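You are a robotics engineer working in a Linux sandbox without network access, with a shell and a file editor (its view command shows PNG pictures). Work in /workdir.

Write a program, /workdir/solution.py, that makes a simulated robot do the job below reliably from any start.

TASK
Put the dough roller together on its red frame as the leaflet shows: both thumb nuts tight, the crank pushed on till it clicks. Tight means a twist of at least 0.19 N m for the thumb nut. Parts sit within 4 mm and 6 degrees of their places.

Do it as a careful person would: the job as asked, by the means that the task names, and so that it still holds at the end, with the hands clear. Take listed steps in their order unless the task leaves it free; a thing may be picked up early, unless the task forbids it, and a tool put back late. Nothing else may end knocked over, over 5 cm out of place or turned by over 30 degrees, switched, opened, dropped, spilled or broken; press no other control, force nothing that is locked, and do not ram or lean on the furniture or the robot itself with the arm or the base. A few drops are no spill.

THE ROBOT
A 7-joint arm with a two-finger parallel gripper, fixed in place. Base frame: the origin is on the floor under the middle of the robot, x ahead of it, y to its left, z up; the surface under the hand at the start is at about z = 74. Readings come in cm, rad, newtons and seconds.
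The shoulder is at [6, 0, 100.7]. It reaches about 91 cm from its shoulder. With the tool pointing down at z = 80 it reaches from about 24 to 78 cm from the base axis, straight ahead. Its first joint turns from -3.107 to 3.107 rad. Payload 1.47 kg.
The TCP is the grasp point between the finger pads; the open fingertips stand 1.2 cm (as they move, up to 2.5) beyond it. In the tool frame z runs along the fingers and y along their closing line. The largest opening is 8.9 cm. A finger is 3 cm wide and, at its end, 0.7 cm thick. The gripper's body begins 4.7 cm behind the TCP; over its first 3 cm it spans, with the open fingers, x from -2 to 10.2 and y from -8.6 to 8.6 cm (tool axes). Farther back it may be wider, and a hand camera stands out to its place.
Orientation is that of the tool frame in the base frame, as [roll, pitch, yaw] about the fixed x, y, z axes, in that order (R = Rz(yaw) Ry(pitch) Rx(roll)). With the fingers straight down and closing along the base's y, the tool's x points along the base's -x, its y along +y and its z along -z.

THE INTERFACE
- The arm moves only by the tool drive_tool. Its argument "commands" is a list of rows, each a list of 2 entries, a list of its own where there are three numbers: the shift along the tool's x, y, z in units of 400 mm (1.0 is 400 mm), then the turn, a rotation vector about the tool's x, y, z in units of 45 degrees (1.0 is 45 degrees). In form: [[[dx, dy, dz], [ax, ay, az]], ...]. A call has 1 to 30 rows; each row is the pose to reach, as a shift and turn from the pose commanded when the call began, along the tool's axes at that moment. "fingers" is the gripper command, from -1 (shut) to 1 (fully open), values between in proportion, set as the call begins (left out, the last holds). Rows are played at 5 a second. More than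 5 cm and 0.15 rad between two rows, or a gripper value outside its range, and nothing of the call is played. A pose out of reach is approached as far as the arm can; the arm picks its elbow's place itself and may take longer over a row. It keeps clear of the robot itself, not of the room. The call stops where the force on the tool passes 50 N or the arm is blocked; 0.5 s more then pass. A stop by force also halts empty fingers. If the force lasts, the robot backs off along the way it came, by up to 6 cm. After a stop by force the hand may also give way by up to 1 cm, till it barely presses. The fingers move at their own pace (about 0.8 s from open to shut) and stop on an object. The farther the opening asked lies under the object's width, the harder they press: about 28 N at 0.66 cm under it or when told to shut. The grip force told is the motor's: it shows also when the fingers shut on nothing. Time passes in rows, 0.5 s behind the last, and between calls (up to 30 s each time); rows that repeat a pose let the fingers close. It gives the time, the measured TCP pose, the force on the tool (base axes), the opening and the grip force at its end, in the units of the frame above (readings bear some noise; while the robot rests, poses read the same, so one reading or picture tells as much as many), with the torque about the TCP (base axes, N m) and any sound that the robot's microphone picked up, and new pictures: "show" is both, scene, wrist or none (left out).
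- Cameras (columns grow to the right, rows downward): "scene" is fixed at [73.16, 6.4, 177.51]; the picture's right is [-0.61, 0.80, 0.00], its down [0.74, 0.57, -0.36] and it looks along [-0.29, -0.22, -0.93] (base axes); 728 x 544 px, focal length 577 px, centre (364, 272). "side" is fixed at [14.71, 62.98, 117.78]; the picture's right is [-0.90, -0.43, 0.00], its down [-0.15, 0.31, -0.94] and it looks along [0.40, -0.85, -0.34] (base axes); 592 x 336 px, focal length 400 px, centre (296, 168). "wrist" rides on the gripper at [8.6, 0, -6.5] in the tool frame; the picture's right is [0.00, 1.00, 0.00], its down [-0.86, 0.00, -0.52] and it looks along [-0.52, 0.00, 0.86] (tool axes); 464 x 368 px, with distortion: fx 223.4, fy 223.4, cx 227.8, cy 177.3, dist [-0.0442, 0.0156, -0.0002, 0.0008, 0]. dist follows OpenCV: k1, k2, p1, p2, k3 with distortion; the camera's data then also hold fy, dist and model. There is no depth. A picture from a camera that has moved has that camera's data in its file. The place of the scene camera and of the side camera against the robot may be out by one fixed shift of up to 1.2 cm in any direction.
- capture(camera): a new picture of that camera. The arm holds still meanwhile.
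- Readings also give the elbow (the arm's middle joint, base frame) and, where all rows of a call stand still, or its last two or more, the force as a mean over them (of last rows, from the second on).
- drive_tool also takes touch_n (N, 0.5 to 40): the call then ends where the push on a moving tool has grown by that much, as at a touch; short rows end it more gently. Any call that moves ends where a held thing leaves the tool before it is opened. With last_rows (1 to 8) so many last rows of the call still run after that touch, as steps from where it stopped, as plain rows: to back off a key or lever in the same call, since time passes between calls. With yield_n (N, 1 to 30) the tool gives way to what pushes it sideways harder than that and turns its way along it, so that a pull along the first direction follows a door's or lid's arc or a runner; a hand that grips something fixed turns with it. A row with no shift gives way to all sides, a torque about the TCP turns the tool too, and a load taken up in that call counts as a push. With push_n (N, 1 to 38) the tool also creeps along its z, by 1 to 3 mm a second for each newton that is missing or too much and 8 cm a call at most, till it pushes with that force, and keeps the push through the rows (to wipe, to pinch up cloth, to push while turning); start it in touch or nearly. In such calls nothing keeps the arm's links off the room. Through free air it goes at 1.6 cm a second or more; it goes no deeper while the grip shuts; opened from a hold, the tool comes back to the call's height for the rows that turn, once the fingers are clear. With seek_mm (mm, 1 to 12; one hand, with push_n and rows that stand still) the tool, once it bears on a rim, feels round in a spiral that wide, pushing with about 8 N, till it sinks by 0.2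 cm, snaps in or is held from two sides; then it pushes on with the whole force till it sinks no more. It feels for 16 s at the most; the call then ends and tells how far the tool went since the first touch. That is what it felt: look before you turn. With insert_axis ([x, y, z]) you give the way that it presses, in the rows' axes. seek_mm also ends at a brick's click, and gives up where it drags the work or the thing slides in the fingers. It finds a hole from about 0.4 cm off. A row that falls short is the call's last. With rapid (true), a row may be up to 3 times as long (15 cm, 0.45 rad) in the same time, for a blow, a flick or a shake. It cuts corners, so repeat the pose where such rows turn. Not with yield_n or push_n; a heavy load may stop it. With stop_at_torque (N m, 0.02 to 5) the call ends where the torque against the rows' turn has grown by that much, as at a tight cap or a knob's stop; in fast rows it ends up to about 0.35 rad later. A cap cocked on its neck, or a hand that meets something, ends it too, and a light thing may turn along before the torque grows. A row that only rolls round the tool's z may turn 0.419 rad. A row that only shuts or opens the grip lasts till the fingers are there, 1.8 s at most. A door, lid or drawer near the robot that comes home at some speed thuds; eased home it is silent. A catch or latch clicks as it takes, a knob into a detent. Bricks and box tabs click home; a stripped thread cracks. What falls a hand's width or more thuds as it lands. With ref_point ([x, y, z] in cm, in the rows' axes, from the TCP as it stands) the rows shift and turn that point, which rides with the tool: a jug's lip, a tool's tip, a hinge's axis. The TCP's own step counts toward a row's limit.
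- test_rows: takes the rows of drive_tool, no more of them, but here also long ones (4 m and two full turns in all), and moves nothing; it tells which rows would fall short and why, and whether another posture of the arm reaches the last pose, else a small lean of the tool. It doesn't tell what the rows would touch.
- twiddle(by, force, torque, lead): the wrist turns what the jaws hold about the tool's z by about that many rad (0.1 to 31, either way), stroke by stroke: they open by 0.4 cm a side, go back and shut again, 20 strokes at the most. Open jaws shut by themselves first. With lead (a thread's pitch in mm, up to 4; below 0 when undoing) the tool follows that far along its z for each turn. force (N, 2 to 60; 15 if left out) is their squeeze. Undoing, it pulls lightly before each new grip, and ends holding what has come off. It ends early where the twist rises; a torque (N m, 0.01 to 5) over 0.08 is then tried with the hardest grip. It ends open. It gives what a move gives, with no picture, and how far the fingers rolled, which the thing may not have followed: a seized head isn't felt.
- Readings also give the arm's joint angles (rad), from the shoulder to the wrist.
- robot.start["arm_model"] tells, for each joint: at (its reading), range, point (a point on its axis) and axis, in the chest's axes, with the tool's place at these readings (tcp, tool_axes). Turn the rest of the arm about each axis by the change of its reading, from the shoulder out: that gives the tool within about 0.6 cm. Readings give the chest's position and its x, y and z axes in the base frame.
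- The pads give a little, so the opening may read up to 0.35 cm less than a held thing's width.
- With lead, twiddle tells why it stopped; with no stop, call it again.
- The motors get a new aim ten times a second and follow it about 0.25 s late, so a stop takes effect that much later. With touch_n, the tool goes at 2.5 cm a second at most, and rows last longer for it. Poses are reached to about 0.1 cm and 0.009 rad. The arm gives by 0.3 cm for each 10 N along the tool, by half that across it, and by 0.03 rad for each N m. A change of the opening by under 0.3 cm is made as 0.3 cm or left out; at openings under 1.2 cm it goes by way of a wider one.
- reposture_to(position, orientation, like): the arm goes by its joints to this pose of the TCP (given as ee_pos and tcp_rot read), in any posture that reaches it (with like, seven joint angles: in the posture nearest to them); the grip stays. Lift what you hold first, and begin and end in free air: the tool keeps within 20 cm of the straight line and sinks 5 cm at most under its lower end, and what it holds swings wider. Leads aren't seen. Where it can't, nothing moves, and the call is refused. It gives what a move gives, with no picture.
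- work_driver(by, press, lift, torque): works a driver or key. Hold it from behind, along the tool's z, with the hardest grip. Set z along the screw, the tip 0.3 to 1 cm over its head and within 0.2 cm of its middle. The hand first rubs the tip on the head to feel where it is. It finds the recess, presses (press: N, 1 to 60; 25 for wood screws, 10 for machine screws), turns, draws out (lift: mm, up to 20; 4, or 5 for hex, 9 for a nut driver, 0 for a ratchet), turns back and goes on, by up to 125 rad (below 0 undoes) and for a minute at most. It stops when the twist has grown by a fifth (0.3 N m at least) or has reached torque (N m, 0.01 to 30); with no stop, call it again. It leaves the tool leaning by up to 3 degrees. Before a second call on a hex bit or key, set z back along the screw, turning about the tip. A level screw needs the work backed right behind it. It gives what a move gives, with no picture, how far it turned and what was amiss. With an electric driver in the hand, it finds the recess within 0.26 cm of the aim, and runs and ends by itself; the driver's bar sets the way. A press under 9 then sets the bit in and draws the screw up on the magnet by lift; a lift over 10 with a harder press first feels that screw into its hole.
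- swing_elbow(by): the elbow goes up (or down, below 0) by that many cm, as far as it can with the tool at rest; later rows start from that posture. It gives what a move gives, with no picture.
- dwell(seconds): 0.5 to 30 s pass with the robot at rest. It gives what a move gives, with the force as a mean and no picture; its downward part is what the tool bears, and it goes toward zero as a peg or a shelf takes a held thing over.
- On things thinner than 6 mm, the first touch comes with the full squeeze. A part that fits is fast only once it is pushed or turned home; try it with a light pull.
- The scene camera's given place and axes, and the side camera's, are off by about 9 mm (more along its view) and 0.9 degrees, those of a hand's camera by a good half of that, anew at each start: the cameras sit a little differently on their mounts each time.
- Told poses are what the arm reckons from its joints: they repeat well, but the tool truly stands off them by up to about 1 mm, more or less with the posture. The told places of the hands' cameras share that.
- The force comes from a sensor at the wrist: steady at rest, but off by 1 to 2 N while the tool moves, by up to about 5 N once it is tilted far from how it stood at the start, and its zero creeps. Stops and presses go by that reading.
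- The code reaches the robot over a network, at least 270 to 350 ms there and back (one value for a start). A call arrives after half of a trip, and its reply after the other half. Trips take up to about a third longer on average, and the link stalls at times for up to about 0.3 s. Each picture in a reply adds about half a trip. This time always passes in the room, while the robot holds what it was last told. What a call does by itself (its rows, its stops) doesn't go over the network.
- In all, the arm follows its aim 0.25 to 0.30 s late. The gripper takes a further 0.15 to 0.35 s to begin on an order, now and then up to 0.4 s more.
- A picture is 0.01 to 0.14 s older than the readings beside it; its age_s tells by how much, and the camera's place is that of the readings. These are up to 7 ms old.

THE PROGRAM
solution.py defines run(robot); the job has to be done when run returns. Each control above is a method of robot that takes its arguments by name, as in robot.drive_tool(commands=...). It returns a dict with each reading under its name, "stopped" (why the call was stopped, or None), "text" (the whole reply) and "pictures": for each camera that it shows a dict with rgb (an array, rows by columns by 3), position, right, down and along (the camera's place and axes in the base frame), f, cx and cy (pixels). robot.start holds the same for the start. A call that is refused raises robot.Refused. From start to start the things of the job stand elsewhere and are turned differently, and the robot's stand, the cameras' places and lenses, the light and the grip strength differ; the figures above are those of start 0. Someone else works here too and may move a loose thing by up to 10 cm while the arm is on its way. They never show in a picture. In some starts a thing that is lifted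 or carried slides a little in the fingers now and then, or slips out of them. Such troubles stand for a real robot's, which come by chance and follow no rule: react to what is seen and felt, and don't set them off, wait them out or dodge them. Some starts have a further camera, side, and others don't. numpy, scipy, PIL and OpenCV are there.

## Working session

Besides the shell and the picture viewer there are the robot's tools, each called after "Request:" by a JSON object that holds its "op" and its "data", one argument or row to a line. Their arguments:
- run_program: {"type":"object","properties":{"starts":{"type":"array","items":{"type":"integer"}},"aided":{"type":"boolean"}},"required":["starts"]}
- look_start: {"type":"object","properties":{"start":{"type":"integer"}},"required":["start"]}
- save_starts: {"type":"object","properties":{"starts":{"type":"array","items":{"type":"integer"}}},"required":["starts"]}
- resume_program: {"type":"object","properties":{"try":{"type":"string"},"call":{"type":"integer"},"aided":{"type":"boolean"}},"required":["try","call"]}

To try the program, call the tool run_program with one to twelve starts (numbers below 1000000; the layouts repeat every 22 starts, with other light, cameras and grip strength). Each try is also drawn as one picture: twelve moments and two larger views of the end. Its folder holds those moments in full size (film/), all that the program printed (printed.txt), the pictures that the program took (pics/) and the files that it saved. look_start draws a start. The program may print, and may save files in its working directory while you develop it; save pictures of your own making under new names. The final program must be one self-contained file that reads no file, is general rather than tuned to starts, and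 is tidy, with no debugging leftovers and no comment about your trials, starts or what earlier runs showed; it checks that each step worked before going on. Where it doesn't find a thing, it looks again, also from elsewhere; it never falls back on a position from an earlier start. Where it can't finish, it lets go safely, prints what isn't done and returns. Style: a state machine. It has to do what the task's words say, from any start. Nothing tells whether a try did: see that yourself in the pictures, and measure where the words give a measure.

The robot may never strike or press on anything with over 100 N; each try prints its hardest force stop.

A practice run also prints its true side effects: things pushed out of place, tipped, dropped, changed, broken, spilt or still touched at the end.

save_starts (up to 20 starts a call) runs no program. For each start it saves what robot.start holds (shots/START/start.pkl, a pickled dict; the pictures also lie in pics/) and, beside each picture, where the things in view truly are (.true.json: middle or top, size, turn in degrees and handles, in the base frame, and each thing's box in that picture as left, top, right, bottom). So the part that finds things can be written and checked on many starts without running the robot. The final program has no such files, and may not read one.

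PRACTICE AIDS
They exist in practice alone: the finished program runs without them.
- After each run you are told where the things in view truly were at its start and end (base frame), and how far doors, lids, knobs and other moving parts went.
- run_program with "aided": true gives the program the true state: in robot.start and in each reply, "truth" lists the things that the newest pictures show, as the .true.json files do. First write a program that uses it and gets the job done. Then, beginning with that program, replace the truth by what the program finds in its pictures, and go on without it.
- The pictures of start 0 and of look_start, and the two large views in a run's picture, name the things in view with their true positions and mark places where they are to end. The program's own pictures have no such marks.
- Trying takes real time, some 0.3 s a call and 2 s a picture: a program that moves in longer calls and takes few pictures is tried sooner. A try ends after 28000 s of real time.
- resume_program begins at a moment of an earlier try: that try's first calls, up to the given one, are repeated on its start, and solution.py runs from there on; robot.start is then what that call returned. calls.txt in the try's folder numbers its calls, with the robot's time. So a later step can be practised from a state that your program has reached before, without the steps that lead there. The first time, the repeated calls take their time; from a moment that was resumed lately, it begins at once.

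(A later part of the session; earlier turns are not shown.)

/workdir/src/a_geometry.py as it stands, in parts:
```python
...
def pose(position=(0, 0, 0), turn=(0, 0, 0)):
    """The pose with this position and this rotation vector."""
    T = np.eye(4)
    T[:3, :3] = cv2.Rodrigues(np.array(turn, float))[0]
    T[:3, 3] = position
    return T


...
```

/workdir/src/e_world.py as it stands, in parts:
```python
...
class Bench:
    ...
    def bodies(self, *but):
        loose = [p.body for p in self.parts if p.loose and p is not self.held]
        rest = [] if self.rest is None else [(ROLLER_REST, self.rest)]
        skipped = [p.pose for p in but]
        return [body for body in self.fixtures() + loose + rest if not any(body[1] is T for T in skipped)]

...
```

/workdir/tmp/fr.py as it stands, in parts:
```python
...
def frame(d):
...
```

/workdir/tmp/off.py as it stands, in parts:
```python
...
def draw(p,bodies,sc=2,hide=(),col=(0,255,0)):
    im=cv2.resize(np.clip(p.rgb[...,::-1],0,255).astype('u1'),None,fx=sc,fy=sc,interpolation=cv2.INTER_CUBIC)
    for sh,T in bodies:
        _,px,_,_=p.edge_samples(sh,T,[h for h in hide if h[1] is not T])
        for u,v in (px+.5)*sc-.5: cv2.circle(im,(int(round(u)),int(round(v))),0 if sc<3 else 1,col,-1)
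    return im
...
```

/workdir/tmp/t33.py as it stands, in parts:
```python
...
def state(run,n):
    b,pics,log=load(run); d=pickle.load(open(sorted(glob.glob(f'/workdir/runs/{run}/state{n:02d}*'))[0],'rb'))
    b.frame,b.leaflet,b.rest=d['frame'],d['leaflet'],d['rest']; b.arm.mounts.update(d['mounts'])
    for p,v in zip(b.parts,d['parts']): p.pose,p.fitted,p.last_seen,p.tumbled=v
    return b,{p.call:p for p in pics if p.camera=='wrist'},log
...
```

```bash
cd /workdir; grep -nE "DROP|TRUTH|FAILED|setback|find |drag" runs/021_start54/out.txt | cut -c1-220 | tail -70
```

```text
27:  find brass bea 1.10 [([54.5, -33.1, 75.6], 2, '', 1.13), ([55.2, -33.5, 76.6], 2, '', 1.1)]
28:  find brass bea 0.00 [([53.8, -32.5, 74.9], 0, '', 1.15), ([53.9, -32.5, 75.0], 0, '', 1.12)]
29:  find brass bea 0.00 [([53.7, -32.6, 74.9], 0, '', 1.21), ([53.8, -32.6, 75.0], 0, '', 1.11)]
30:setback: the brass bearing block is not to be seen
31:  find brass bea 0.92 [([53.8, -32.5, 74.9], 3, '', 1.01), ([53.8, -33.2, 75.9], 0, '', 0.92)]
32:  find brass bea 0.00 [([53.8, -32.4, 74.9], 0, '', 0.96), ([53.8, -32.4, 75.0], 0, '', 0.87)]
33:  find brass bea 0.00 [([53.8, -32.5, 74.9], 0, '', 1.01), ([53.8, -32.5, 74.9], 0, '', 0.9)]
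34:  find brass bea 0.72 [([53.7, -32.6, 74.9], 3, '', 1.12), ([53.7, -32.5, 74.9], 0, '', 1.06)]
35:  find brass bea 0.00 [([53.8, -32.4, 74.9], 0, '', 1.18), ([53.8, -32.4, 74.9], 0, '', 1.06)]
36:  find brass bea 0.00 [([53.7, -32.5, 74.9], 0, '', 1.2), ([53.7, -32.5, 74.9], 3, '', 1.18)]
37:  find brass bea 0.00 []
38:  find brass bea 0.00 [([53.7, -32.6, 74.9], 0, '', 1.24), ([53.7, -32.6, 74.9], 3, '', 1.14)]
39:  find brass bea 1.08 [([54.8, -32.5, 75.9], 0, '', 1.08), ([54.8, -32.5, 75.9], 3, '', 0.91)]
40:  find brass bea 0.00 [([53.9, -32.5, 74.9], 0, '', 1.23), ([53.9, -32.5, 74.9], 0, '', 1.11)]
41:  find brass bea 1.08 [([54.8, -32.5, 75.9], 0, '', 1.08), ([54.8, -32.5, 75.9], 3, '', 0.91)]
42:  find brass bea 0.00 [([53.8, -32.4, 74.9], 0, '', 1.13), ([53.8, -32.5, 74.9], 0, '', 1.02)]
43:  find brass bea 1.60 [([54.0, -32.4, 74.9], 0, '', 1.6), ([54.0, -32.4, 74.9], 3, '', 1.48)]
44:  find brass bea 0.00 [([53.8, -32.5, 74.9], 0, '', 1.34), ([53.8, -32.5, 74.9], 0, '', 1.22)]
45:  find brass bea 0.61 [([54.0, -32.4, 74.9], 0, '', 1.33), ([53.9, -32.4, 75.0], 0, '', 1.28)]
46:  find brass bea 0.00 [([53.8, -32.5, 74.9], 0, '', 1.3), ([53.8, -32.5, 74.9], 0, '', 1.19)]
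47:  find brass bea 0.00 [([55.1, 12.4, 76.4], 2, '', 0.27), ([52.5, 18.6, 75.8], 1, '', 0.25)]
48:  find brass bea 0.00 [([51.9, 18.6, 76.6], 2, 't', 0.23), ([52.6, 18.0, 76.4], 2, '', 0.19)]
49:  find brass bea 0.00 [([56.2, 10.9, 75.8], 1, '', 0.09), ([61.8, 14.0, 75.7], 3, '', 0.04)]
50:  find brass bea 0.00 [([54.4, 10.5, 76.6], 2, 't', 0.02), ([54.8, 9.9, 76.4], 2, '', -0.0)]
51:setback: the brass bearing block is not to be seen
53:TRUTH FAILED brass bearing block [([-2.2, -23.8, 0.9], -125.0, 0, [1.9, 3.2, 1.8]), ([12.4, -4.1, 0.9], 124.0, 0, [1.9, 3.2, 1.8])]
54:FAILED brass bearing block
58:setback: the part has left the fingers
60:  find feed boar 0.79 [([54.3, -37.4, 74.5], 0, '', 0.79), ([64.4, -15.6, 77.2], 1, '', 0.36)]
61:  find feed boar 0.95 [([54.3, -37.4, 74.5], 0, '', 0.95), ([56.9, -39.0, 74.5], 0, '', 0.33)]
76:DROP feed board 4 22 [10.7  5.7 10.7]
77:setback: the part has left the fingers
79:  find feed boar 0.73 [([76.1, -2.1, 79.2], 2, '', 0.73), ([75.8, -2.1, 79.2], 3, '', 0.67)]
80:  find feed boar 0.88 [([70.4, -1.0, 76.5], 1, '', 0.88), ([72.8, -0.9, 76.5], 1, '', 0.56)]
83:TRUTH take feed board [([14.6, 7.4, 2.5], -178.0, 90, [10.4, 5.0, 1.0]), ([-4.4, 0.2, 7.9], 90.0, 0, [10.4, 5.0, 1.0])]
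89:  find feed boar 0.79 [([58.5, -22.9, 76.5], 1, '', 0.79), ([59.5, -25.6, 79.2], 2, '', 0.34)]
94:  find feed boar 0.00 [([49.6, -34.8, 76.5], 1, '', 0.35), ([56.8, -25.9, 76.5], 1, '', 0.34)]
95:  find feed boar 0.00 [([44.6, -33.9, 74.5], 0, '', 0.28), ([61.6, -28.6, 74.5], 0, '', 0.21)]
96:  find feed boar 0.00 [([62.1, -27.7, 74.5], 0, '', 0.17), ([38.2, -36.3, 74.5], 0, '', 0.16)]
97:  find feed boar 0.00 [([52.6, -23.5, 74.5], 0, '', 0.25), ([52.4, -18.6, 74.5], 0, '', 0.24)]
98:  find feed boar 0.00 [([51.4, -25.3, 74.5], 0, '', 0.2), ([56.5, -24.0, 74.5], 0, '', 0.16)]
99:  find feed boar 0.00 [([48.5, -18.3, 74.5], 0, '', 0.28), ([44.9, -18.4, 74.5], 0, '', 0.16)]
100:  find feed boar 0.00 [([58.4, -26.9, 74.5], 0, '', 0.18), ([58.4, -21.2, 74.5], 0, '', 0.09)]
101:  find feed boar 0.00 [([60.5, -40.5, 74.5], 0, '', 0.21), ([66.6, -50.9, 74.5], 0, '', 0.18)]
102:  find feed boar 0.00 [([61.7, -30.0, 74.5], 0, '', 0.1), ([49.9, -57.4, 74.5], 0, '', 0.09)]
103:  find feed boar 0.00 [([29.4, -42.9, 74.5], 0, '', 0.35), ([36.6, -42.5, 74.5], 0, '', 0.19)]
104:  find feed boar 0.00 [([27.0, -39.9, 74.5], 0, '', 0.13), ([24.7, -42.6, 74.5], 0, '', 0.08)]
105:  find feed boar 0.00 [([76.7, 18.1, 74.5], 0, '', 0.21), ([65.1, 31.2, 74.5], 0, '', 0.15)]
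106:  find feed boar 0.00 [([76.2, 21.2, 74.5], 0, '', 0.16), ([76.3, 18.0, 74.5], 0, '', 0.11)]
107:  find feed boar 0.00 [([22.9, 11.9, 74.5], 0, '', 0.15), ([49.8, 28.7, 74.5], 0, '', 0.09)]
108:  find feed boar 0.00 [([61.9, 19.8, 74.5], 0, '', 0.12), ([47.8, 5.8, 74.5], 0, '', 0.08)]
109:setback: the feed board is not to be seen
110:  find feed boar 0.87 [([57.5, -24.4, 76.5], 1, '', 0.87), ([64.9, -14.2, 77.2], 1, '', 0.34)]
111:  find feed boar 0.72 [([57.6, -24.4, 76.5], 1, '', 0.72), ([56.7, -23.9, 76.7], 1, 't', 0.67)]
116:  find feed boar 0.76 [([46.4, -33.3, 74.5], 0, '', 0.76), ([56.4, -37.2, 76.5], 1, '', 0.38)]
130:  find top plate 1.16 [([75.6, 20.4, 74.5], 0, '', 1.16), ([74.9, 24.6, 74.5], 0, '', 0.49)]
136:DROP top plate 24 27 [ 0.   0.  15.5]
137:setback: the part has left the fingers
141:TRUTH take thumb nut [([7.8, -13.0, 0.7], -17.0, 0, [2.6, 2.5, 1.5]), ([11.6, -23.5, 0.7], -15.0, 0, [2.6, 2.5, 1.5])]
143:DROP thumb nut 8 10 [ 2.  -6.6 15.5]
144:setback: the part has left the fingers
153:TRUTH take thumb nut [([1.9, -6.6, 14.7], -40.0, 0, [2.6, 2.5, 1.5]), ([11.6, -23.5, 0.7], -15.0, 0, [2.6, 2.5, 1.5])]
155:DROP thumb nut 15 27 [-2.  17.9 11. ]
156:setback: the part has left the fingers
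158:  find thumb nut 0.95 [([47.4, 2.9, 74.8], 2, '', 0.95), ([47.8, 3.2, 74.8], 0, '', 0.93)]
159:  find thumb nut 0.77 [([47.4, 3.0, 74.8], 2, '', 0.77), ([47.4, 3.0, 74.8], 2, '', 0.74)]
161:TRUTH take thumb nut [([1.9, -6.6, 14.7], -40.0, 0, [2.6, 2.5, 1.5]), ([-8.3, 11.7, 0.7], -122.0, 180, [2.6, 2.5, 1.5])]
164:  find thumb nut 0.60 [([49.0, -32.8, 75.3], 1, '', 0.6), ([48.9, -32.9, 75.3], 1, '', 0.56)]
168:  find thumb nut 0.76 [([48.6, -33.0, 74.8], 0, '', 0.76), ([48.6, -33.0, 74.8], 2, '', 0.74)]
196:setback: the thumb nut does not sit right
```

```bash
cd /workdir; sed -n 1,30p runs/021_start54/out.txt | cut -c1-220; echo ...; sed -n 52,130p runs/021_start54/out.txt | grep -v "find feed boar 0.00" | cut -c1-200;  echo ...; sed -n 160,215p runs/021_start54/out.txt | cut -c1-260; ls runs/021_start54 | grep -v dbg; ls runs/021_start54 | grep -c dbg
```

```text
  find feed boar 0.71 [([54.2, -36.5, 74.5], 0, '', 0.71), ([51.6, -34.6, 74.5], 0, '', 0.23)]
  find spacer bl 0.60 [([61.9, -51.4, 75.8], 0, '', 0.6), ([63.8, 21.9, 75.8], 0, '', 0.05)]
brass bearing block # 7 t 29.2 fit [-26.  57.  83. 262.   0.   0.] 3.4
  took [-0.16  0.01] sure 1.76 w 1.89
DROP brass bearing block 10 18 [ 0.  -6.6 16.2]
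setback: the part has left the fingers
  lost at [ 0.  -6.6 16.1] # 15
  seated [-0.28  0.29  1.29] [-1.4 -0.1 -4.5] sure 0.15
  seated [-0.27 -0.02  0.68] [-1.   0.8 -1.9] sure 0.14
setback: the brass bearing block is not on its seat
  find brass bea 0.00 [([54.6, -31.8, 75.9], 0, '', 0.87), ([54.6, -31.8, 75.9], 3, '', 0.67)]
  find brass bea 0.00 [([53.9, -32.5, 74.9], 0, '', 1.04), ([53.9, -32.5, 74.9], 0, '', 1.04)]
  find brass bea 0.00 [([56.7, -29.5, 76.6], 2, '', 0.22)]
  find brass bea 0.68 [([54.0, -32.6, 74.9], 0, '', 1.15), ([54.0, -32.6, 74.9], 3, '', 0.95)]
  find brass bea 0.00 [([53.8, -32.5, 74.9], 0, '', 1.17), ([53.8, -32.5, 75.0], 0, '', 1.08)]
  find brass bea 1.13 [([54.0, -31.9, 75.9], 0, '', 1.13), ([54.1, -31.9, 75.9], 3, '', 0.99)]
  find brass bea 0.00 [([53.8, -32.5, 74.9], 0, '', 1.22), ([53.8, -32.5, 74.9], 0, '', 1.12)]
  find brass bea 1.41 [([54.0, -32.4, 74.9], 0, '', 1.41), ([54.0, -32.4, 74.9], 3, '', 1.26)]
  find brass bea 0.00 [([53.8, -32.5, 74.9], 0, '', 1.15), ([53.8, -32.5, 75.0], 0, '', 1.13)]
  find brass bea 0.00 [([70.7, 34.6, 74.9], 3, '', 0.05), ([62.2, 17.9, 76.6], 2, '', 0.04)]
  find brass bea 0.00 [([58.9, 18.0, 74.6], 2, 't', 0.29), ([53.1, 20.5, 75.8], 1, '', 0.22)]
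  find brass bea 0.00 [([54.1, 15.5, 75.7], 3, '', 0.38), ([52.3, 20.3, 75.8], 1, '', 0.35)]
  find brass bea 0.00 [([53.2, 16.9, 75.7], 3, '', 0.22), ([52.6, 18.9, 75.7], 3, '', 0.2)]
  find brass bea 0.84 [([53.7, -32.5, 74.9], 0, '', 1.17), ([53.7, -32.5, 74.9], 3, '', 1.1)]
  find brass bea 0.00 [([53.8, -32.5, 74.9], 0, '', 1.27), ([53.8, -32.5, 74.9], 0, '', 1.14)]
  find brass bea 0.00 [([53.7, -32.5, 74.9], 0, '', 1.16), ([53.7, -32.5, 74.9], 3, '', 1.13)]
  find brass bea 1.10 [([54.5, -33.1, 75.6], 2, '', 1.13), ([55.2, -33.5, 76.6], 2, '', 1.1)]
  find brass bea 0.00 [([53.8, -32.5, 74.9], 0, '', 1.15), ([53.9, -32.5, 75.0], 0, '', 1.12)]
  find brass bea 0.00 [([53.7, -32.6, 74.9], 0, '', 1.21), ([53.8, -32.6, 75.0], 0, '', 1.11)]
setback: the brass bearing block is not to be seen
...
Not done: brass bearing block, brass bearing block, long-axled roller, spacer block, spacer block, short-axled roller, top block, top block, feed board, feed board, top plate, thumb nut, thumb nut, cr
TRUTH FAILED brass bearing block [([-2.2, -23.8, 0.9], -125.0, 0, [1.9, 3.2, 1.8]), ([12.4, -4.1, 0.9], 124.0, 0, [1.9, 3.2, 1.8])]
FAILED brass bearing block
feed board # 85 t 535.3 move [-37.  64.  83. 181. -14.  -0.] 6.5
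  see feed boar moved 0.71 sure 0.98
  took [-0.11  0.01] sure 1.03 w 5.0
setback: the part has left the fingers
  lost at [ -2.3 -28.5   4.6] # 91
  find feed boar 0.79 [([54.3, -37.4, 74.5], 0, '', 0.79), ([64.4, -15.6, 77.2], 1, '', 0.36)]
  find feed boar 0.95 [([54.3, -37.4, 74.5], 0, '', 0.95), ([56.9, -39.0, 74.5], 0, '', 0.33)]
feed board # 96 t 568.4 move [-37.  65.  83. 186. -14.  -2.] 6.5
  took [-0.1  -0.04] sure 1.07 w 5.0
  hold [-0.1  -0.04 -0.01] [ 0.1  0.1 -0. ] sure 1.00 w 5.0
feed board # 106 t 599.1 fit [-37.  52.  92. 181.  15.   0.] 2.5
  hold [-0.   -0.15  0.  ] [-0.1 -0.  -0.2] sure 0.44 w 1.01
  frame [-0.02  0.02] -0.13
  slide [-0.09  0.    0.13] [-0.   0.2  0. ] sure 0.92 frame 0.69 [0.68 0.78]
  lowered [ 0.06  0.   -0.06] want -0.05 F [ 0.4  0.2 -1.2]
  pulled [ 0.02  0.09 -0.09] F [ 0.4 -0.5 -1.3] w 1.01 False
  seated [ 0.03 -0.18  0.05] [-0.6 -0.4 -0. ] sure 1.08
feed board # 124 t 648.6 move [  3.  61.  83.  92.   1. -34.] 6.5
  took [-0.07  0.08] sure 0.89 w 5.0
  hold [-0.07 -0.02 -0.09] [-0.1  0.   0. ] sure 0.89 w 5.0
feed board # 134 t 676.4 fit [  5.  64.  92. 180.  15.   0.] 2.5
DROP feed board 4 22 [10.7  5.7 10.7]
setback: the part has left the fingers
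  lost at [10.8  5.7 10.6] # 142
  find feed boar 0.73 [([76.1, -2.1, 79.2], 2, '', 0.73), ([75.8, -2.1, 79.2], 3, '', 0.67)]
  find feed boar 0.88 [([70.4, -1.0, 76.5], 1, '', 0.88), ([72.8, -0.9, 76.5], 1, '', 0.56)]
feed board # 147 t 717.5 move [ -1.  64.  86. 183.   0.   0.] 2.5
  see thumb nut moved 0.33 sure 1.18
TRUTH take feed board [([14.6, 7.4, 2.5], -178.0, 90, [10.4, 5.0, 1.0]), ([-4.4, 0.2, 7.9], 90.0, 0, [10.4, 5.0, 1.0])]
  hold [-0.    0.09 -0.  ] [ 0.4 -0.   0.1] sure 0.68 w 1.01
feed board # 157 t 743.5 move [  5.  64.  85. 180.  -4.  -0.] 2.5
  hold [-0.   -0.01 -0.  ] [ 0.2 -0.  -0.1] sure 0.84 w 1.01
feed board # 167 t 771.7 fit [-30.  57.  92. 272.  -0.  15.] 2.5
  see feed boar moved 0.84 sure 0.13
  find feed boar 0.79 [([58.5, -22.9, 76.5], 1, '', 0.79), ([59.5, -25.6, 79.2], 2, '', 0.34)]
feed board # 168 t 777.7 move [-28.  57.  86. 268.   1.  34.] 2.5
  hold [-0.   -0.18 -0.  ] [-0.2  0.   0.3] sure 0.77 w 1.01
feed board # 178 t 807.7 fit [-31.  57.  92.  93.   1. -15.] 2.5
  see feed boar moved 1.03 sure 0.05
setback: the feed board is not to be seen
  find feed boar 0.87 [([57.5, -24.4, 76.5], 1, '', 0.87), ([64.9, -14.2, 77.2], 1, '', 0.34)]
  find feed boar 0.72 [([57.6, -24.4, 76.5], 1, '', 0.72), ([56.7, -23.9, 76.7], 1, 't', 0.67)]
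feed board # 203 t 940.9 move [-30.  57.  86. 271.  -1.  34.] 2.5
  hold [ 0.   -0.21 -0.  ] [0.1 0.  0.4] sure 0.88 w 1.01
feed board # 213 t 975.3 fit [-31.  57.  92.  93.   1. -15.] 2.5
  see feed boar moved 0.64 sure 0.08
  find feed boar 0.76 [([46.4, -33.3, 74.5], 0, '', 0.76), ([56.4, -37.2, 76.5], 1, '', 0.38)]
feed board # 214 t 980.9 move [-44.  54.  83. 301. -18.  29.] 6.5
  took [ 0.05 -0.09] sure 0.87 w 5.0
  hold [ 0.05 -0.1   0.13] [-0.3 -2.4  0.3] sure 0.91 w 5.0
feed board # 225 t 1013.4 fit [-41.  54.  92. 179.  15.  -0.] 2.5
  see feed boar moved 0.48 sure 0.89
  hold [ 0.  -0.4  0. ] [ 0.4 -0.  -0. ] sure 0.36 w 1.01
  frame [-0.11 -0.06] -0.05
  slide [-0.21  0.    0.26] [-0.   1.9  0. ] sure 1.05 frame 0.73 [0.76 0.81]
  lowered [ 0.04  0.08 -0.02] want -0.05 F [ 0.7  1.6 -0.5]
  pulled [-0.01  0.16 -0.05] F [ 0.6 -0.1 -0.8] w 1.01 False
  seated [-0.04  0.17  0.11] [-0.5  1.   0.8] sure 1.12
top plate # 242 t 1061.7 fit [ 17.  67.  82. 260.   0.   0.] 6.9
  see top plate moved 0.30 sure 0.27
  find top plate 1.16 [([75.6, 20.4, 74.5], 0, '', 1.16), ([74.9, 24.6, 74.5], 0, '', 0.49)]
...
thumb nut # 296 t 1324.2 move [  5.  41.  83. 280.   5. -28.] 4.1
TRUTH take thumb nut [([1.9, -6.6, 14.7], -40.0, 0, [2.6, 2.5, 1.5]), ([-8.3, 11.7, 0.7], -122.0, 180, [2.6, 2.5, 1.5])]
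  took [-0.22  0.11] sure 0.81 w 2.56
  hold [ 0.17  0.06 -0.25] [ 0.   0.3 -0. ] sure 0.67 w 2.56
  find thumb nut 0.60 [([49.0, -32.8, 75.3], 1, '', 0.6), ([48.9, -32.9, 75.3], 1, '', 0.56)]
thumb nut # 308 t 1368.9 move [-39.  54.  83.  90.  -0.  28.] 4.1
  took [-0.2   0.18] sure 0.74 w 2.6
  hold [-0.04  0.16 -0.06] [0.  0.6 0. ] sure 0.78 w 2.6
  find thumb nut 0.76 [([48.6, -33.0, 74.8], 0, '', 0.76), ([48.6, -33.0, 74.8], 2, '', 0.74)]
thumb nut # 320 t 1406.1 fit [-38.  54.  83. 173.   0.   0.] 4.1
  took [ 0.13 -0.06] sure 0.45 w 2.56
  hold [-0.49 -0.01  0.4 ] [-0.  -0.1 -0. ] sure 0.63 w 2.56
  frame [0.03 0.09] 0.06
  lowered [0.01 0.04 0.3 ] want -0.20 F [0.3 0.3 0.1]
  twiddled [-1.58  6.87 17.65] 1462.1 ['fingers rolled: 5.76', 'strokes: 3'] the grip shut on nothing
  seated [ 0.1   0.03 -0.25] [ 0.4 -0.6  0. ] sure 1.01
  lowered [0.03 0.01 0.06] want 0.00 F [ 0.7  0.7 -0.4]
  twiddled [-1.82  6.71 16.5 ] 1536.5 ['fingers rolled: 18.326', 'strokes: 7'] None
  twiddled [-1.84  6.73 16.47] 1599.5 ['fingers rolled: 15.708', 'strokes: 6'] None
  twiddled [-1.94  6.52 16.62] 1661.2 ['fingers rolled: 15.708', 'strokes: 6'] None
  seated [-0.09 -0.09 -0.21] [ 0.9 -0.6  0. ] sure 0.87
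  lowered [ 0.04 -0.02  0.02] want 0.00 F [0.9 0.6 0. ]
  twiddled [-1.88  6.71 16.47] 1738.6 ['fingers rolled: 18.326', 'strokes: 7'] None
  twiddled [-2.01  6.6  16.52] 1801.3 ['fingers rolled: 15.708', 'strokes: 6'] None
  twiddled [-1.97  6.72 16.55] 1863.7 ['fingers rolled: 15.708', 'strokes: 6'] None
  seated [-0.   -0.04 -0.23] [ 0.7 -0.1  0. ] sure 0.88
  lowered [-0.04  0.02  0.03] want 0.00 F [0.8 0.6 0.1]
  twiddled [-2.01  6.68 16.5 ] 1942.3 ['fingers rolled: 18.326', 'strokes: 7'] None
  twiddled [-1.86  6.7  16.45] 2004.6 ['fingers rolled: 15.708', 'strokes: 6'] None
  twiddled [-2.02  6.64 16.5 ] 2066.6 ['fingers rolled: 15.708', 'strokes: 6'] None
  seated [-0.05 -0.12 -0.17] [ 0.7 -0.2  0. ] sure 0.88
  lowered [ 0.01  0.03 -0.05] want 0.00 F [0.6 0.4 0.2]
  twiddled [-1.9   6.72 16.51] 2143.4 ['fingers rolled: 18.326', 'strokes: 7'] None
  twiddled [-1.89  6.64 16.59] 2205.7 ['fingers rolled: 15.708', 'strokes: 6'] None
  twiddled [-1.99  6.73 16.67] 2268.3 ['fingers rolled: 15.708', 'strokes: 6'] None
  seated [-0.07 -0.03 -0.25] [ 0.5 -0.1  0. ] sure 0.88
setback: the thumb nut does not sit right
thumb nut # 368 t 2271.7 move [ -3.  48.  97. 153.   3.  -1.] 4.1
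  took [0.02 0.11] sure 0.67 w 2.6
  hold [-0.22  0.01  0.13] [-0.   0.5 -0. ] sure 0.75 w 2.48
thumb nut # 379 t 2297.8 fit [  5.  58.  83. 180.  -0.   0.] 4.1
  took [0.1  0.02] sure 0.42 w 2.48
  hold [-0.45  0.1   0.49] [ 0.  -1.5  0. ] sure 0.66 w 2.48
  frame [0.06 0.07] 0.04
  lowered [ 0.01 -0.06  0.2 ] want -0.20 F [0.2 0.3 1.4]
  twiddled [-1.94  6.5  17.64] 2376.2 ['fingers rolled: 15.184', 'strokes: 6'] None
  twiddled [-2.    6.62 17.72] 2440.4 ['fingers rolled: 15.708', 'strokes: 6'] None
  twiddled [-1.91  6.71 17.7 ] 2505.8 ['fingers rolled: 15.708', 'strokes: 6'] None
  seated [-0.07 -0.02 -0.2 ] [ 0.2 -0.4  0. ] sure 0.89
  lowered [-0.01  0.04 -0.03] want 0.00 F [0.8 0.3 0.2]
  twiddled [-1.87  6.77 16.49] 2582.7 ['fingers rolled: 18.326', 'strokes: 7'] None
  twiddled [-1.85  6.75 16.55] 2644.4 ['fingers rolled: 15.708', 'strokes: 6'] None
  twiddled [-1.84  6.72 16.47] 2707.2 ['fingers rolled: 15.708', 'strokes: 6'] None
  seated [-0.12 -0.14 -0.28] [-0.2  0.3  0. ] sure 0.88
  seated [-0.06 -0.2  -0.39] [-0.7 -0.3 -0. ] sure 0.83
  lowered [-0.01 -0.03 -0.02] want 0.00 F [0.8 0.3 0.3]
calls.txt
film
film.png
log.pkl
out.txt
pics
printed.txt
solution.py
state10_124.pkl
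state11_242.pkl
state12_264.pkl
state13_284.pkl
86
```

```bash
cd /workdir; grep -vE "^  (hold|frame|lowered|seated|slide|pulled|twiddled)" runs/021_start55/out.txt | cut -c1-200 | head -120
```

```text
brass bearing block # 7 t 28.9 move [-44.  72.  83. 224.   3.   3.] 3.4
  see top block moved 0.31 sure 1.39
  took [-0.08  0.02] sure 1.51 w 1.92
brass bearing block # 17 t 82.2 fit [-43.  66.  83. 180.   0.   0.] 3.4
  took [-0.05  0.1 ] sure 1.58 w 1.87
DROP brass bearing block 3 17 [ -0.  -17.9   4.9]
setback: the part has left the fingers
  lost at [ -0.  -17.9   4.9] # 25
  find brass bea 1.00 [([57.3, -36.2, 74.9], 0, '', 1.0), ([57.3, -36.2, 74.9], 3, '', 0.85)]
  find brass bea 1.34 [([57.2, -36.1, 74.9], 0, '', 1.34), ([57.2, -36.1, 74.9], 3, '', 1.15)]
brass bearing block # 30 t 114.1 move [-35.  63.  83.  99.   0.   0.] 4.7
TRUTH take brass bearing block [([18.0, -19.4, 0.9], -67.0, 0, [1.9, 3.2, 1.8]), ([0.9, -22.7, 0.9], -117.0, 0, [1.9, 3.2, 1.8])]
  took [-0.08  0.16] sure 1.69 w 3.19
brass bearing block # 40 t 139.7 fit [-32.  60.  83. 270.   0.   0.] 3.4
  took [-0.02 -0.08] sure 1.63 w 1.92
brass bearing block # 52 t 169.0 move [-25.  76.  83. 229.  11.  12.] 3.4
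  see feed boar moved 0.24 sure 0.69
  took [-0.01 -0.11] sure 1.48 w 1.87
brass bearing block # 62 t 194.1 fit [-33.  63.  83. 180.   0.   0.] 3.4
  took [-0.06  0.06] sure 1.51 w 1.87
DROP brass bearing block 17 31 [ 0.1 18.1 10.8]
setback: the part has left the fingers
  lost at [ 0.1 18.1 10.8] # 70
  find brass bea 1.14 [([61.9, -2.1, 75.0], 1, '', 1.14), ([62.2, -1.7, 75.8], 1, '', 1.03)]
  find brass bea 1.38 [([61.8, -2.1, 75.0], 1, '', 1.38), ([62.2, -2.0, 75.6], 1, '', 0.75)]
brass bearing block # 74 t 228.7 move [ -1.  57.  83. 211. -24. -14.] 4.7
TRUTH take brass bearing block [([5.7, 11.4, 1.0], 39.0, 90, [1.9, 3.2, 1.8]), ([-0.2, -6.6, 6.1], -90.0, 0, [1.9, 3.2, 1.8])]
  took [-0.06 -0.16] sure 1.59 w 3.19
  find brass bea 1.32 [([51.0, -30.3, 74.9], 0, '', 1.32), ([51.1, -30.3, 74.9], 3, '', 1.13)]
brass bearing block # 86 t 267.8 fit [-34.  54.  83. 180.   0.   0.] 3.4
  took [-0.09  0.09] sure 1.57 w 1.87
long-axled roller # 99 t 303.5 fit [ 13.  45.  84. 254.   0.   0.] 4.7
  took [ 0.   -0.07] sure 1.04 w 3.17
DROP long-axled roller 13 17 [-0.   0.  15.3]
setback: the part has left the fingers
  lost at [-0.   0.  15.3] # 107
spacer block # 110 t 329.5 fit [-15.  33.  85. 246.   0.   0.] 3.4
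TRUTH take spacer block [([-17.8, 5.2, 1.7], 141.0, 0, [1.9, 3.2, 3.5]), ([-19.8, -17.7, 1.7], 157.0, 0, [1.9, 3.2, 3.5])]
  took [-0.07 -0.08] sure 0.90 w 1.87
DROP spacer block 10 26 [ -3.4 -18.6   6.3]
setback: the part has left the fingers
  lost at [ -3.4 -18.6   6.3] # 118
  find spacer bl 0.93 [([62.5, -24.5, 75.0], 1, '', 0.93), ([62.5, -26.1, 75.8], 0, '', 0.87)]
  find spacer bl 0.64 [([67.8, -24.5, 76.3], 1, 't', 0.64), ([67.6, -24.7, 75.9], 2, 't', 0.55)]
spacer block # 122 t 362.6 move [-22.  66.  84. 154.   5.  24.] 4.7
TRUTH take spacer block [([-9.8, -19.0, 1.7], 87.0, 0, [1.9, 3.2, 3.5]), ([-19.8, -17.7, 1.7], 157.0, 0, [1.9, 3.2, 3.5])]
setback: the fingers did not get hold of the spacer block
spacer block # 128 t 385.9 move [-22.  66.  84. 154.   5.  24.] 4.7
setback: the fingers did not get hold of the spacer block
  find spacer bl 0.00 [([65.3, -19.4, 75.0], 1, 't', 0.54), ([65.2, -18.9, 74.9], 1, 't', 0.52)]
  find spacer bl 0.62 [([68.3, -11.2, 76.0], 1, '', 0.62), ([66.3, -12.7, 76.6], 2, '', 0.61)]
  find spacer bl 0.56 [([64.9, -10.9, 75.9], 2, 't', 0.56), ([72.1, -10.2, 76.8], 2, 't', 0.49)]
spacer block # 139 t 424.6 move [-11.  60.  84. 191. -15.   5.] 5.0
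setback: the fingers did not get hold of the spacer block
  find spacer bl 0.88 [([65.6, -9.9, 77.1], 2, 't', 0.88), ([65.7, -10.0, 77.0], 2, 't', 0.84)]
spacer block # 147 t 457.6 move [ -9.  61.  85. 191. -23.  -6.] 5.0
setback: the fingers did not get hold of the spacer block
  find spacer bl 0.72 [([64.8, -9.7, 75.8], 2, 't', 0.77), ([64.8, -9.6, 75.8], 2, 't', 0.74)]
spacer block # 155 t 488.8 move [ -8.  60.  84. 202. -16. -19.] 5.1
setback: the fingers did not get hold of the spacer block
  find spacer bl 0.00 [([68.4, -11.3, 74.6], 1, 't', 1.02), ([68.4, -11.3, 75.4], 1, 't', 0.82)]
  find spacer bl 0.87 [([67.5, -22.6, 75.6], 1, '', 0.87), ([72.3, -18.5, 76.0], 1, '', 0.75)]
  find spacer bl 0.00 [([67.9, -21.3, 76.2], 2, '', 0.43), ([66.0, -19.1, 76.2], 2, '', 0.42)]
  find spacer bl 0.62 [([72.1, 4.5, 76.0], 1, '', 0.62), ([72.3, -18.3, 74.5], 1, 't', 0.6)]
  find spacer bl 0.62 [([73.3, 5.9, 76.6], 2, '', 0.62), ([74.0, 6.3, 76.8], 0, '', 0.57)]
spacer block # 170 t 584.2 move [ 5. 67. 84. 24. 26. 11.] 2.6
  see spacer bl moved 0.47 sure 0.12
  find spacer bl 0.00 [([71.8, 1.2, 76.0], 1, '', 0.37), ([71.5, 5.0, 76.0], 1, '', 0.33)]
  find spacer bl 0.00 [([60.8, -1.2, 75.8], 0, '', -0.26), ([59.8, -2.7, 75.8], 0, '', -0.32)]
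  find spacer bl 0.00 [([58.8, -2.7, 75.8], 0, '', 0.0), ([58.5, -1.0, 75.8], 0, '', -0.12)]
  find spacer bl 0.00 [([60.2, 2.0, 75.8], 0, '', 0.16), ([59.8, -1.9, 75.8], 0, '', -0.24)]
  find spacer bl 0.00 [([53.5, 2.0, 75.8], 0, '', 0.1), ([71.9, 31.2, 75.8], 0, '', -0.23)]
  find spacer bl 0.00 [([56.5, -26.4, 75.8], 0, '', 0.23), ([54.0, -25.1, 75.8], 0, '', -0.1)]
  find spacer bl 0.00 [([75.8, -12.5, 75.8], 0, '', 0.28), ([64.6, -31.8, 75.8], 0, '', -0.08)]
  find spacer bl 0.00 [([50.3, 31.4, 75.8], 0, '', 0.01), ([45.3, 6.4, 75.8], 0, '', -0.1)]
  find spacer bl 0.00 [([52.7, 15.8, 75.8], 0, '', 0.12), ([52.8, 13.9, 75.8], 0, '', 0.11)]
  find spacer bl 1.20 [([46.6, -32.6, 75.8], 0, '', 1.2), ([48.3, -32.6, 75.8], 0, '', 0.34)]
spacer block # 184 t 660.1 fit [-39.  52.  85. 217.   0.   0.] 2.9
  took [-0.06  0.01] sure 0.78 w 1.92
  felt [-0.11  0.04  0.12] F [-1.71  0.69  5.01] None stopped in row 3: it sank and bears again, or is held from two sides; 
spacer block # 198 t 698.6 fit [-46.  44.  85. 114.   0.   0.] 3.4
  took [-0.01  0.18] sure 0.85 w 1.87
DROP spacer block 22 31 [ 0.2  9.5 16.1]
setback: the part has left the fingers
  lost at [ 0.2  9.5 16.1] # 206
  find spacer bl 0.63 [([67.6, -21.6, 75.6], 1, '', 0.63), ([62.8, 0.3, 76.6], 2, '', 0.61)]
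  find spacer bl 0.63 [([71.8, -17.7, 78.1], 2, 't', 0.73), ([71.7, -17.7, 76.6], 2, '', 0.63)]
spacer block # 211 t 739.9 move [-15.  68.  84.  58.  15.  24.] 2.6
  see feed boar moved 1.33 sure 0.36
  find feed boar 1.09 [([71.7, -10.5, 74.5], 0, '', 1.09), ([68.7, -10.7, 74.5], 0, '', 0.49)]
  see spacer bl moved 0.77 sure 0.10
  find spacer bl 0.58 [([73.0, -12.2, 76.0], 1, '', 0.58), ([67.7, -12.8, 76.0], 1, '', 0.57)]
spacer block # 212 t 751.5 move [-10.  68.  84. 194.   0.   0.] 4.7
  see spacer bl moved 0.81 sure 0.63
TRUTH take spacer block [([-0.2, -6.6, 8.7], 90.0, 0, [1.9, 3.2, 3.5]), ([-19.1, 17.6, 1.6], 57.0, 90, [1.9, 3.2, 3.5])]
setback: the fingers did not get hold of the spacer block
spacer block # 218 t 775.3 move [-10.  67.  84. 191.   0.   0.] 4.7
  see spacer bl moved 0.61 sure 0.38
  find spacer bl 1.17 [([75.7, -10.8, 76.0], 1, '', 1.17), ([75.7, -10.8, 75.9], 1, '', 1.15)]
spacer block # 219 t 777.9 move [ -9.  70.  85. 192.  12.   3.] 5.0
setback: the fingers did not get hold of the spacer block
  find spacer bl 0.57 [([75.2, -11.4, 76.4], 2, 't', 0.72), ([75.5, -10.8, 76.6], 2, '', 0.57)]
spacer block # 227 t 802.4 move [ -9.  70.  85. 192.  12.   2.] 3.4
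  see spacer bl moved 0.91 sure 0.99
setback: the fingers did not get hold of the spacer block
  find spacer bl 0.71 [([73.1, -18.6, 75.9], 1, '', 0.71), ([73.1, -18.6, 76.0], 1, '', 0.71)]
spacer block # 235 t 830.6 move [-15.  69.  84. 328.  24. -15.] 3.9
  see spacer bl moved 0.22 sure 0.33
  find spacer bl 0.00 [([71.7, -17.9, 76.0], 1, '', 0.38), ([66.6, -20.8, 76.2], 2, '', 0.27)]
  find spacer bl 0.00 [([73.3, -6.2, 75.8], 0, '', 0.12), ([75.7, 0.4, 75.8], 0, '', 0.11)]
  find spacer bl 0.00 [([75.7, 0.4, 75.8], 0, '', 0.09), ([74.5, -0.6, 75.8], 0, '', 0.09)]
  find spacer bl 0.00 [([73.1, -23.8, 75.8], 0, '', 0.48), ([52.0, 0.2, 75.8], 0, '', 0.11)]
  find spacer bl 0.00 [([65.3, -9.3, 75.8], 0, '', 0.15), ([65.2, -10.7, 75.8], 0, '', 0.04)]
  find spacer bl 0.00 [([63.2, 15.1, 75.8], 0, '', 0.13), ([64.7, 32.0, 75.8], 0, '', 0.04)]
  find spacer bl 0.00 [([73.3, 31.7, 75.8], 0, '', 0.14), ([64.7, 32.0, 75.8], 0, '', 0.04)]
  find spacer bl 0.56 [([49.1, -39.7, 75.8], 0, '', 0.56), ([59.1, -44.1, 75.8], 0, '', 0.05)]
spacer block # 247 t 903.0 fit [-43.  59.  85. 114.   0.   0.] 3.4
  see spacer bl moved 0.04 sure 0.31
  find spacer bl 0.00 [([52.0, -28.0, 75.8], 0, '', 0.35), ([53.1, -30.8, 75.8], 0, '', 0.07)]
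  find spacer bl 0.00 [([62.3, -26.9, 75.8], 0, '', 0.23), ([49.8, -29.6, 75.8], 0, '', 0.02)]
```

```bash
cd /workdir; cat tmp/t17.py | head -30; ls runs/021_start55 | grep state; cat > tmp/t40.py <<'E'
from t33 import *
b,W,log=state('021_start55',3)
print(sorted(W)[20:60]); print(b.frame[:3,3])
for p in b.parts: print(p.kind.name,p.fitted,None if p.pose is None else p.pose[:3,3].round(1))
ids=[k for k in sorted(W) if k>118][:4]
ims=[draw(W[k],b.bodies(),2) for k in ids]
cv2.imwrite('m.jpg',np.vstack([np.hstack(ims[:2]),np.hstack(ims[2:])]))
E
cd tmp; python3 t40.py
```

```text
from off import *
from kin import Kin
def setup(s):
    st=pickle.load(open(f'/workdir/shots/{s}/start.pkl','rb')); b=Bench(Fake(st)); arm=b.arm
    c=spot_frame([arm.picture('scene'),arm.picture('wrist')]); b.frame=flat(*c,45*DEG if s==16 else 0)
    T=truth(s); used=set()
    lf=[t for t in T if t['name']=='leaflet']
    b.leaflet=b.frame@flat(24,0,0,0)@pose(turn=(0,-LEAFLET_SLOPE,0))
    for p in b.parts:
        for t in T:
            if t['name']==p.kind.name and tuple(t['centre']) not in used:
                used.add(tuple(t['centre'])); off=90 if p.kind in (BOARD,PLATE,LONG_ROLLER,SHORT_ROLLER) else 0
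                p.pose=flat(*t['centre'][:2],(t['yaw']-off)*DEG)@p.kind.lyings[0].pose; break
    r=[p.pose for p in b.parts[:2] if p.loose]
    if len(r)==2: b.rest=at_height(between(*r,.5),TABLE)
    return b,st
def pol(b,T): return (b.arm.polar(T)*[1/DEG,1,1,1/DEG,1/DEG,1/DEG]).round().astype(int)[[1,3,4,5]].tolist()
def goto(b,T):
    path=b.route(T,b.arm.opening); b.arm.aim=b.arm.at=T; b.arm.reply['joint angles'][6]=np.pi-b.arm.polar(T)[3]; return len(path)
def fitall(b,steps):
    for st in steps:
        p=next(p for p in b.parts if p.kind is st.kind and not p.fitted); p.pose=b.frame@pose(st.place); p.fitted=True
if __name__=='__main__':
  for s in range(22):
    b,st=setup(s); arm=b.arm; steps=leaflet_steps(); fitall(b,steps[:8])
    for step in steps[8:10]:
        ps=[p for p in b.parts if p.kind is BOARD and p.loose]
        if not ps: print(s,'unseen'); continue
        part=min(ps,key=lambda p:arm.polar(p.pose)[1]); part.bound_for=step.place; out=[]; t=time.time()
        try:
state01_52.pkl
state02_99.pkl
state03_110.pkl
state04_198.pkl
state09_352.pkl
state10_413.pkl
state11_437.pkl
state12_489.pkl
state13_519.pkl
[46, 52, 53, 56, 58, 63, 66, 72, 73, 74, 75, 78, 80, 85, 86, 87, 90, 93, 99, 100, 103, 110, 111, 114, 120, 121, 122, 123, 126, 129, 132, 135, 136, 137, 138, 139, 140, 143, 146, 147]
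[ 56.013 -13.517  74.   ]
long-axled roller True [ 55.9 -13.5  80.9]
short-axled roller False [56.6  9.  76.4]
top plate False [69.5 10.8 74. ]
feed board False [ 70.1 -21.2  74. ]
feed board False [70.7 -9.2 74. ]
crank False [ 61.9 -31.   74.9]
brass bearing block True [55.9 -6.9 79.4]
spacer block False [ 36.4 -31.4  74. ]
top block False [ 42.4 -34.4  74. ]
thumb nut False [ 66.8 -55.4  74. ]
brass bearing block True [ 56.  -20.1  79.2]
spacer block False [38.4 -8.5 74. ]
top block False [ 67.  -43.8  74. ]
thumb nut False [ 54.2 -38.7  74. ]
```

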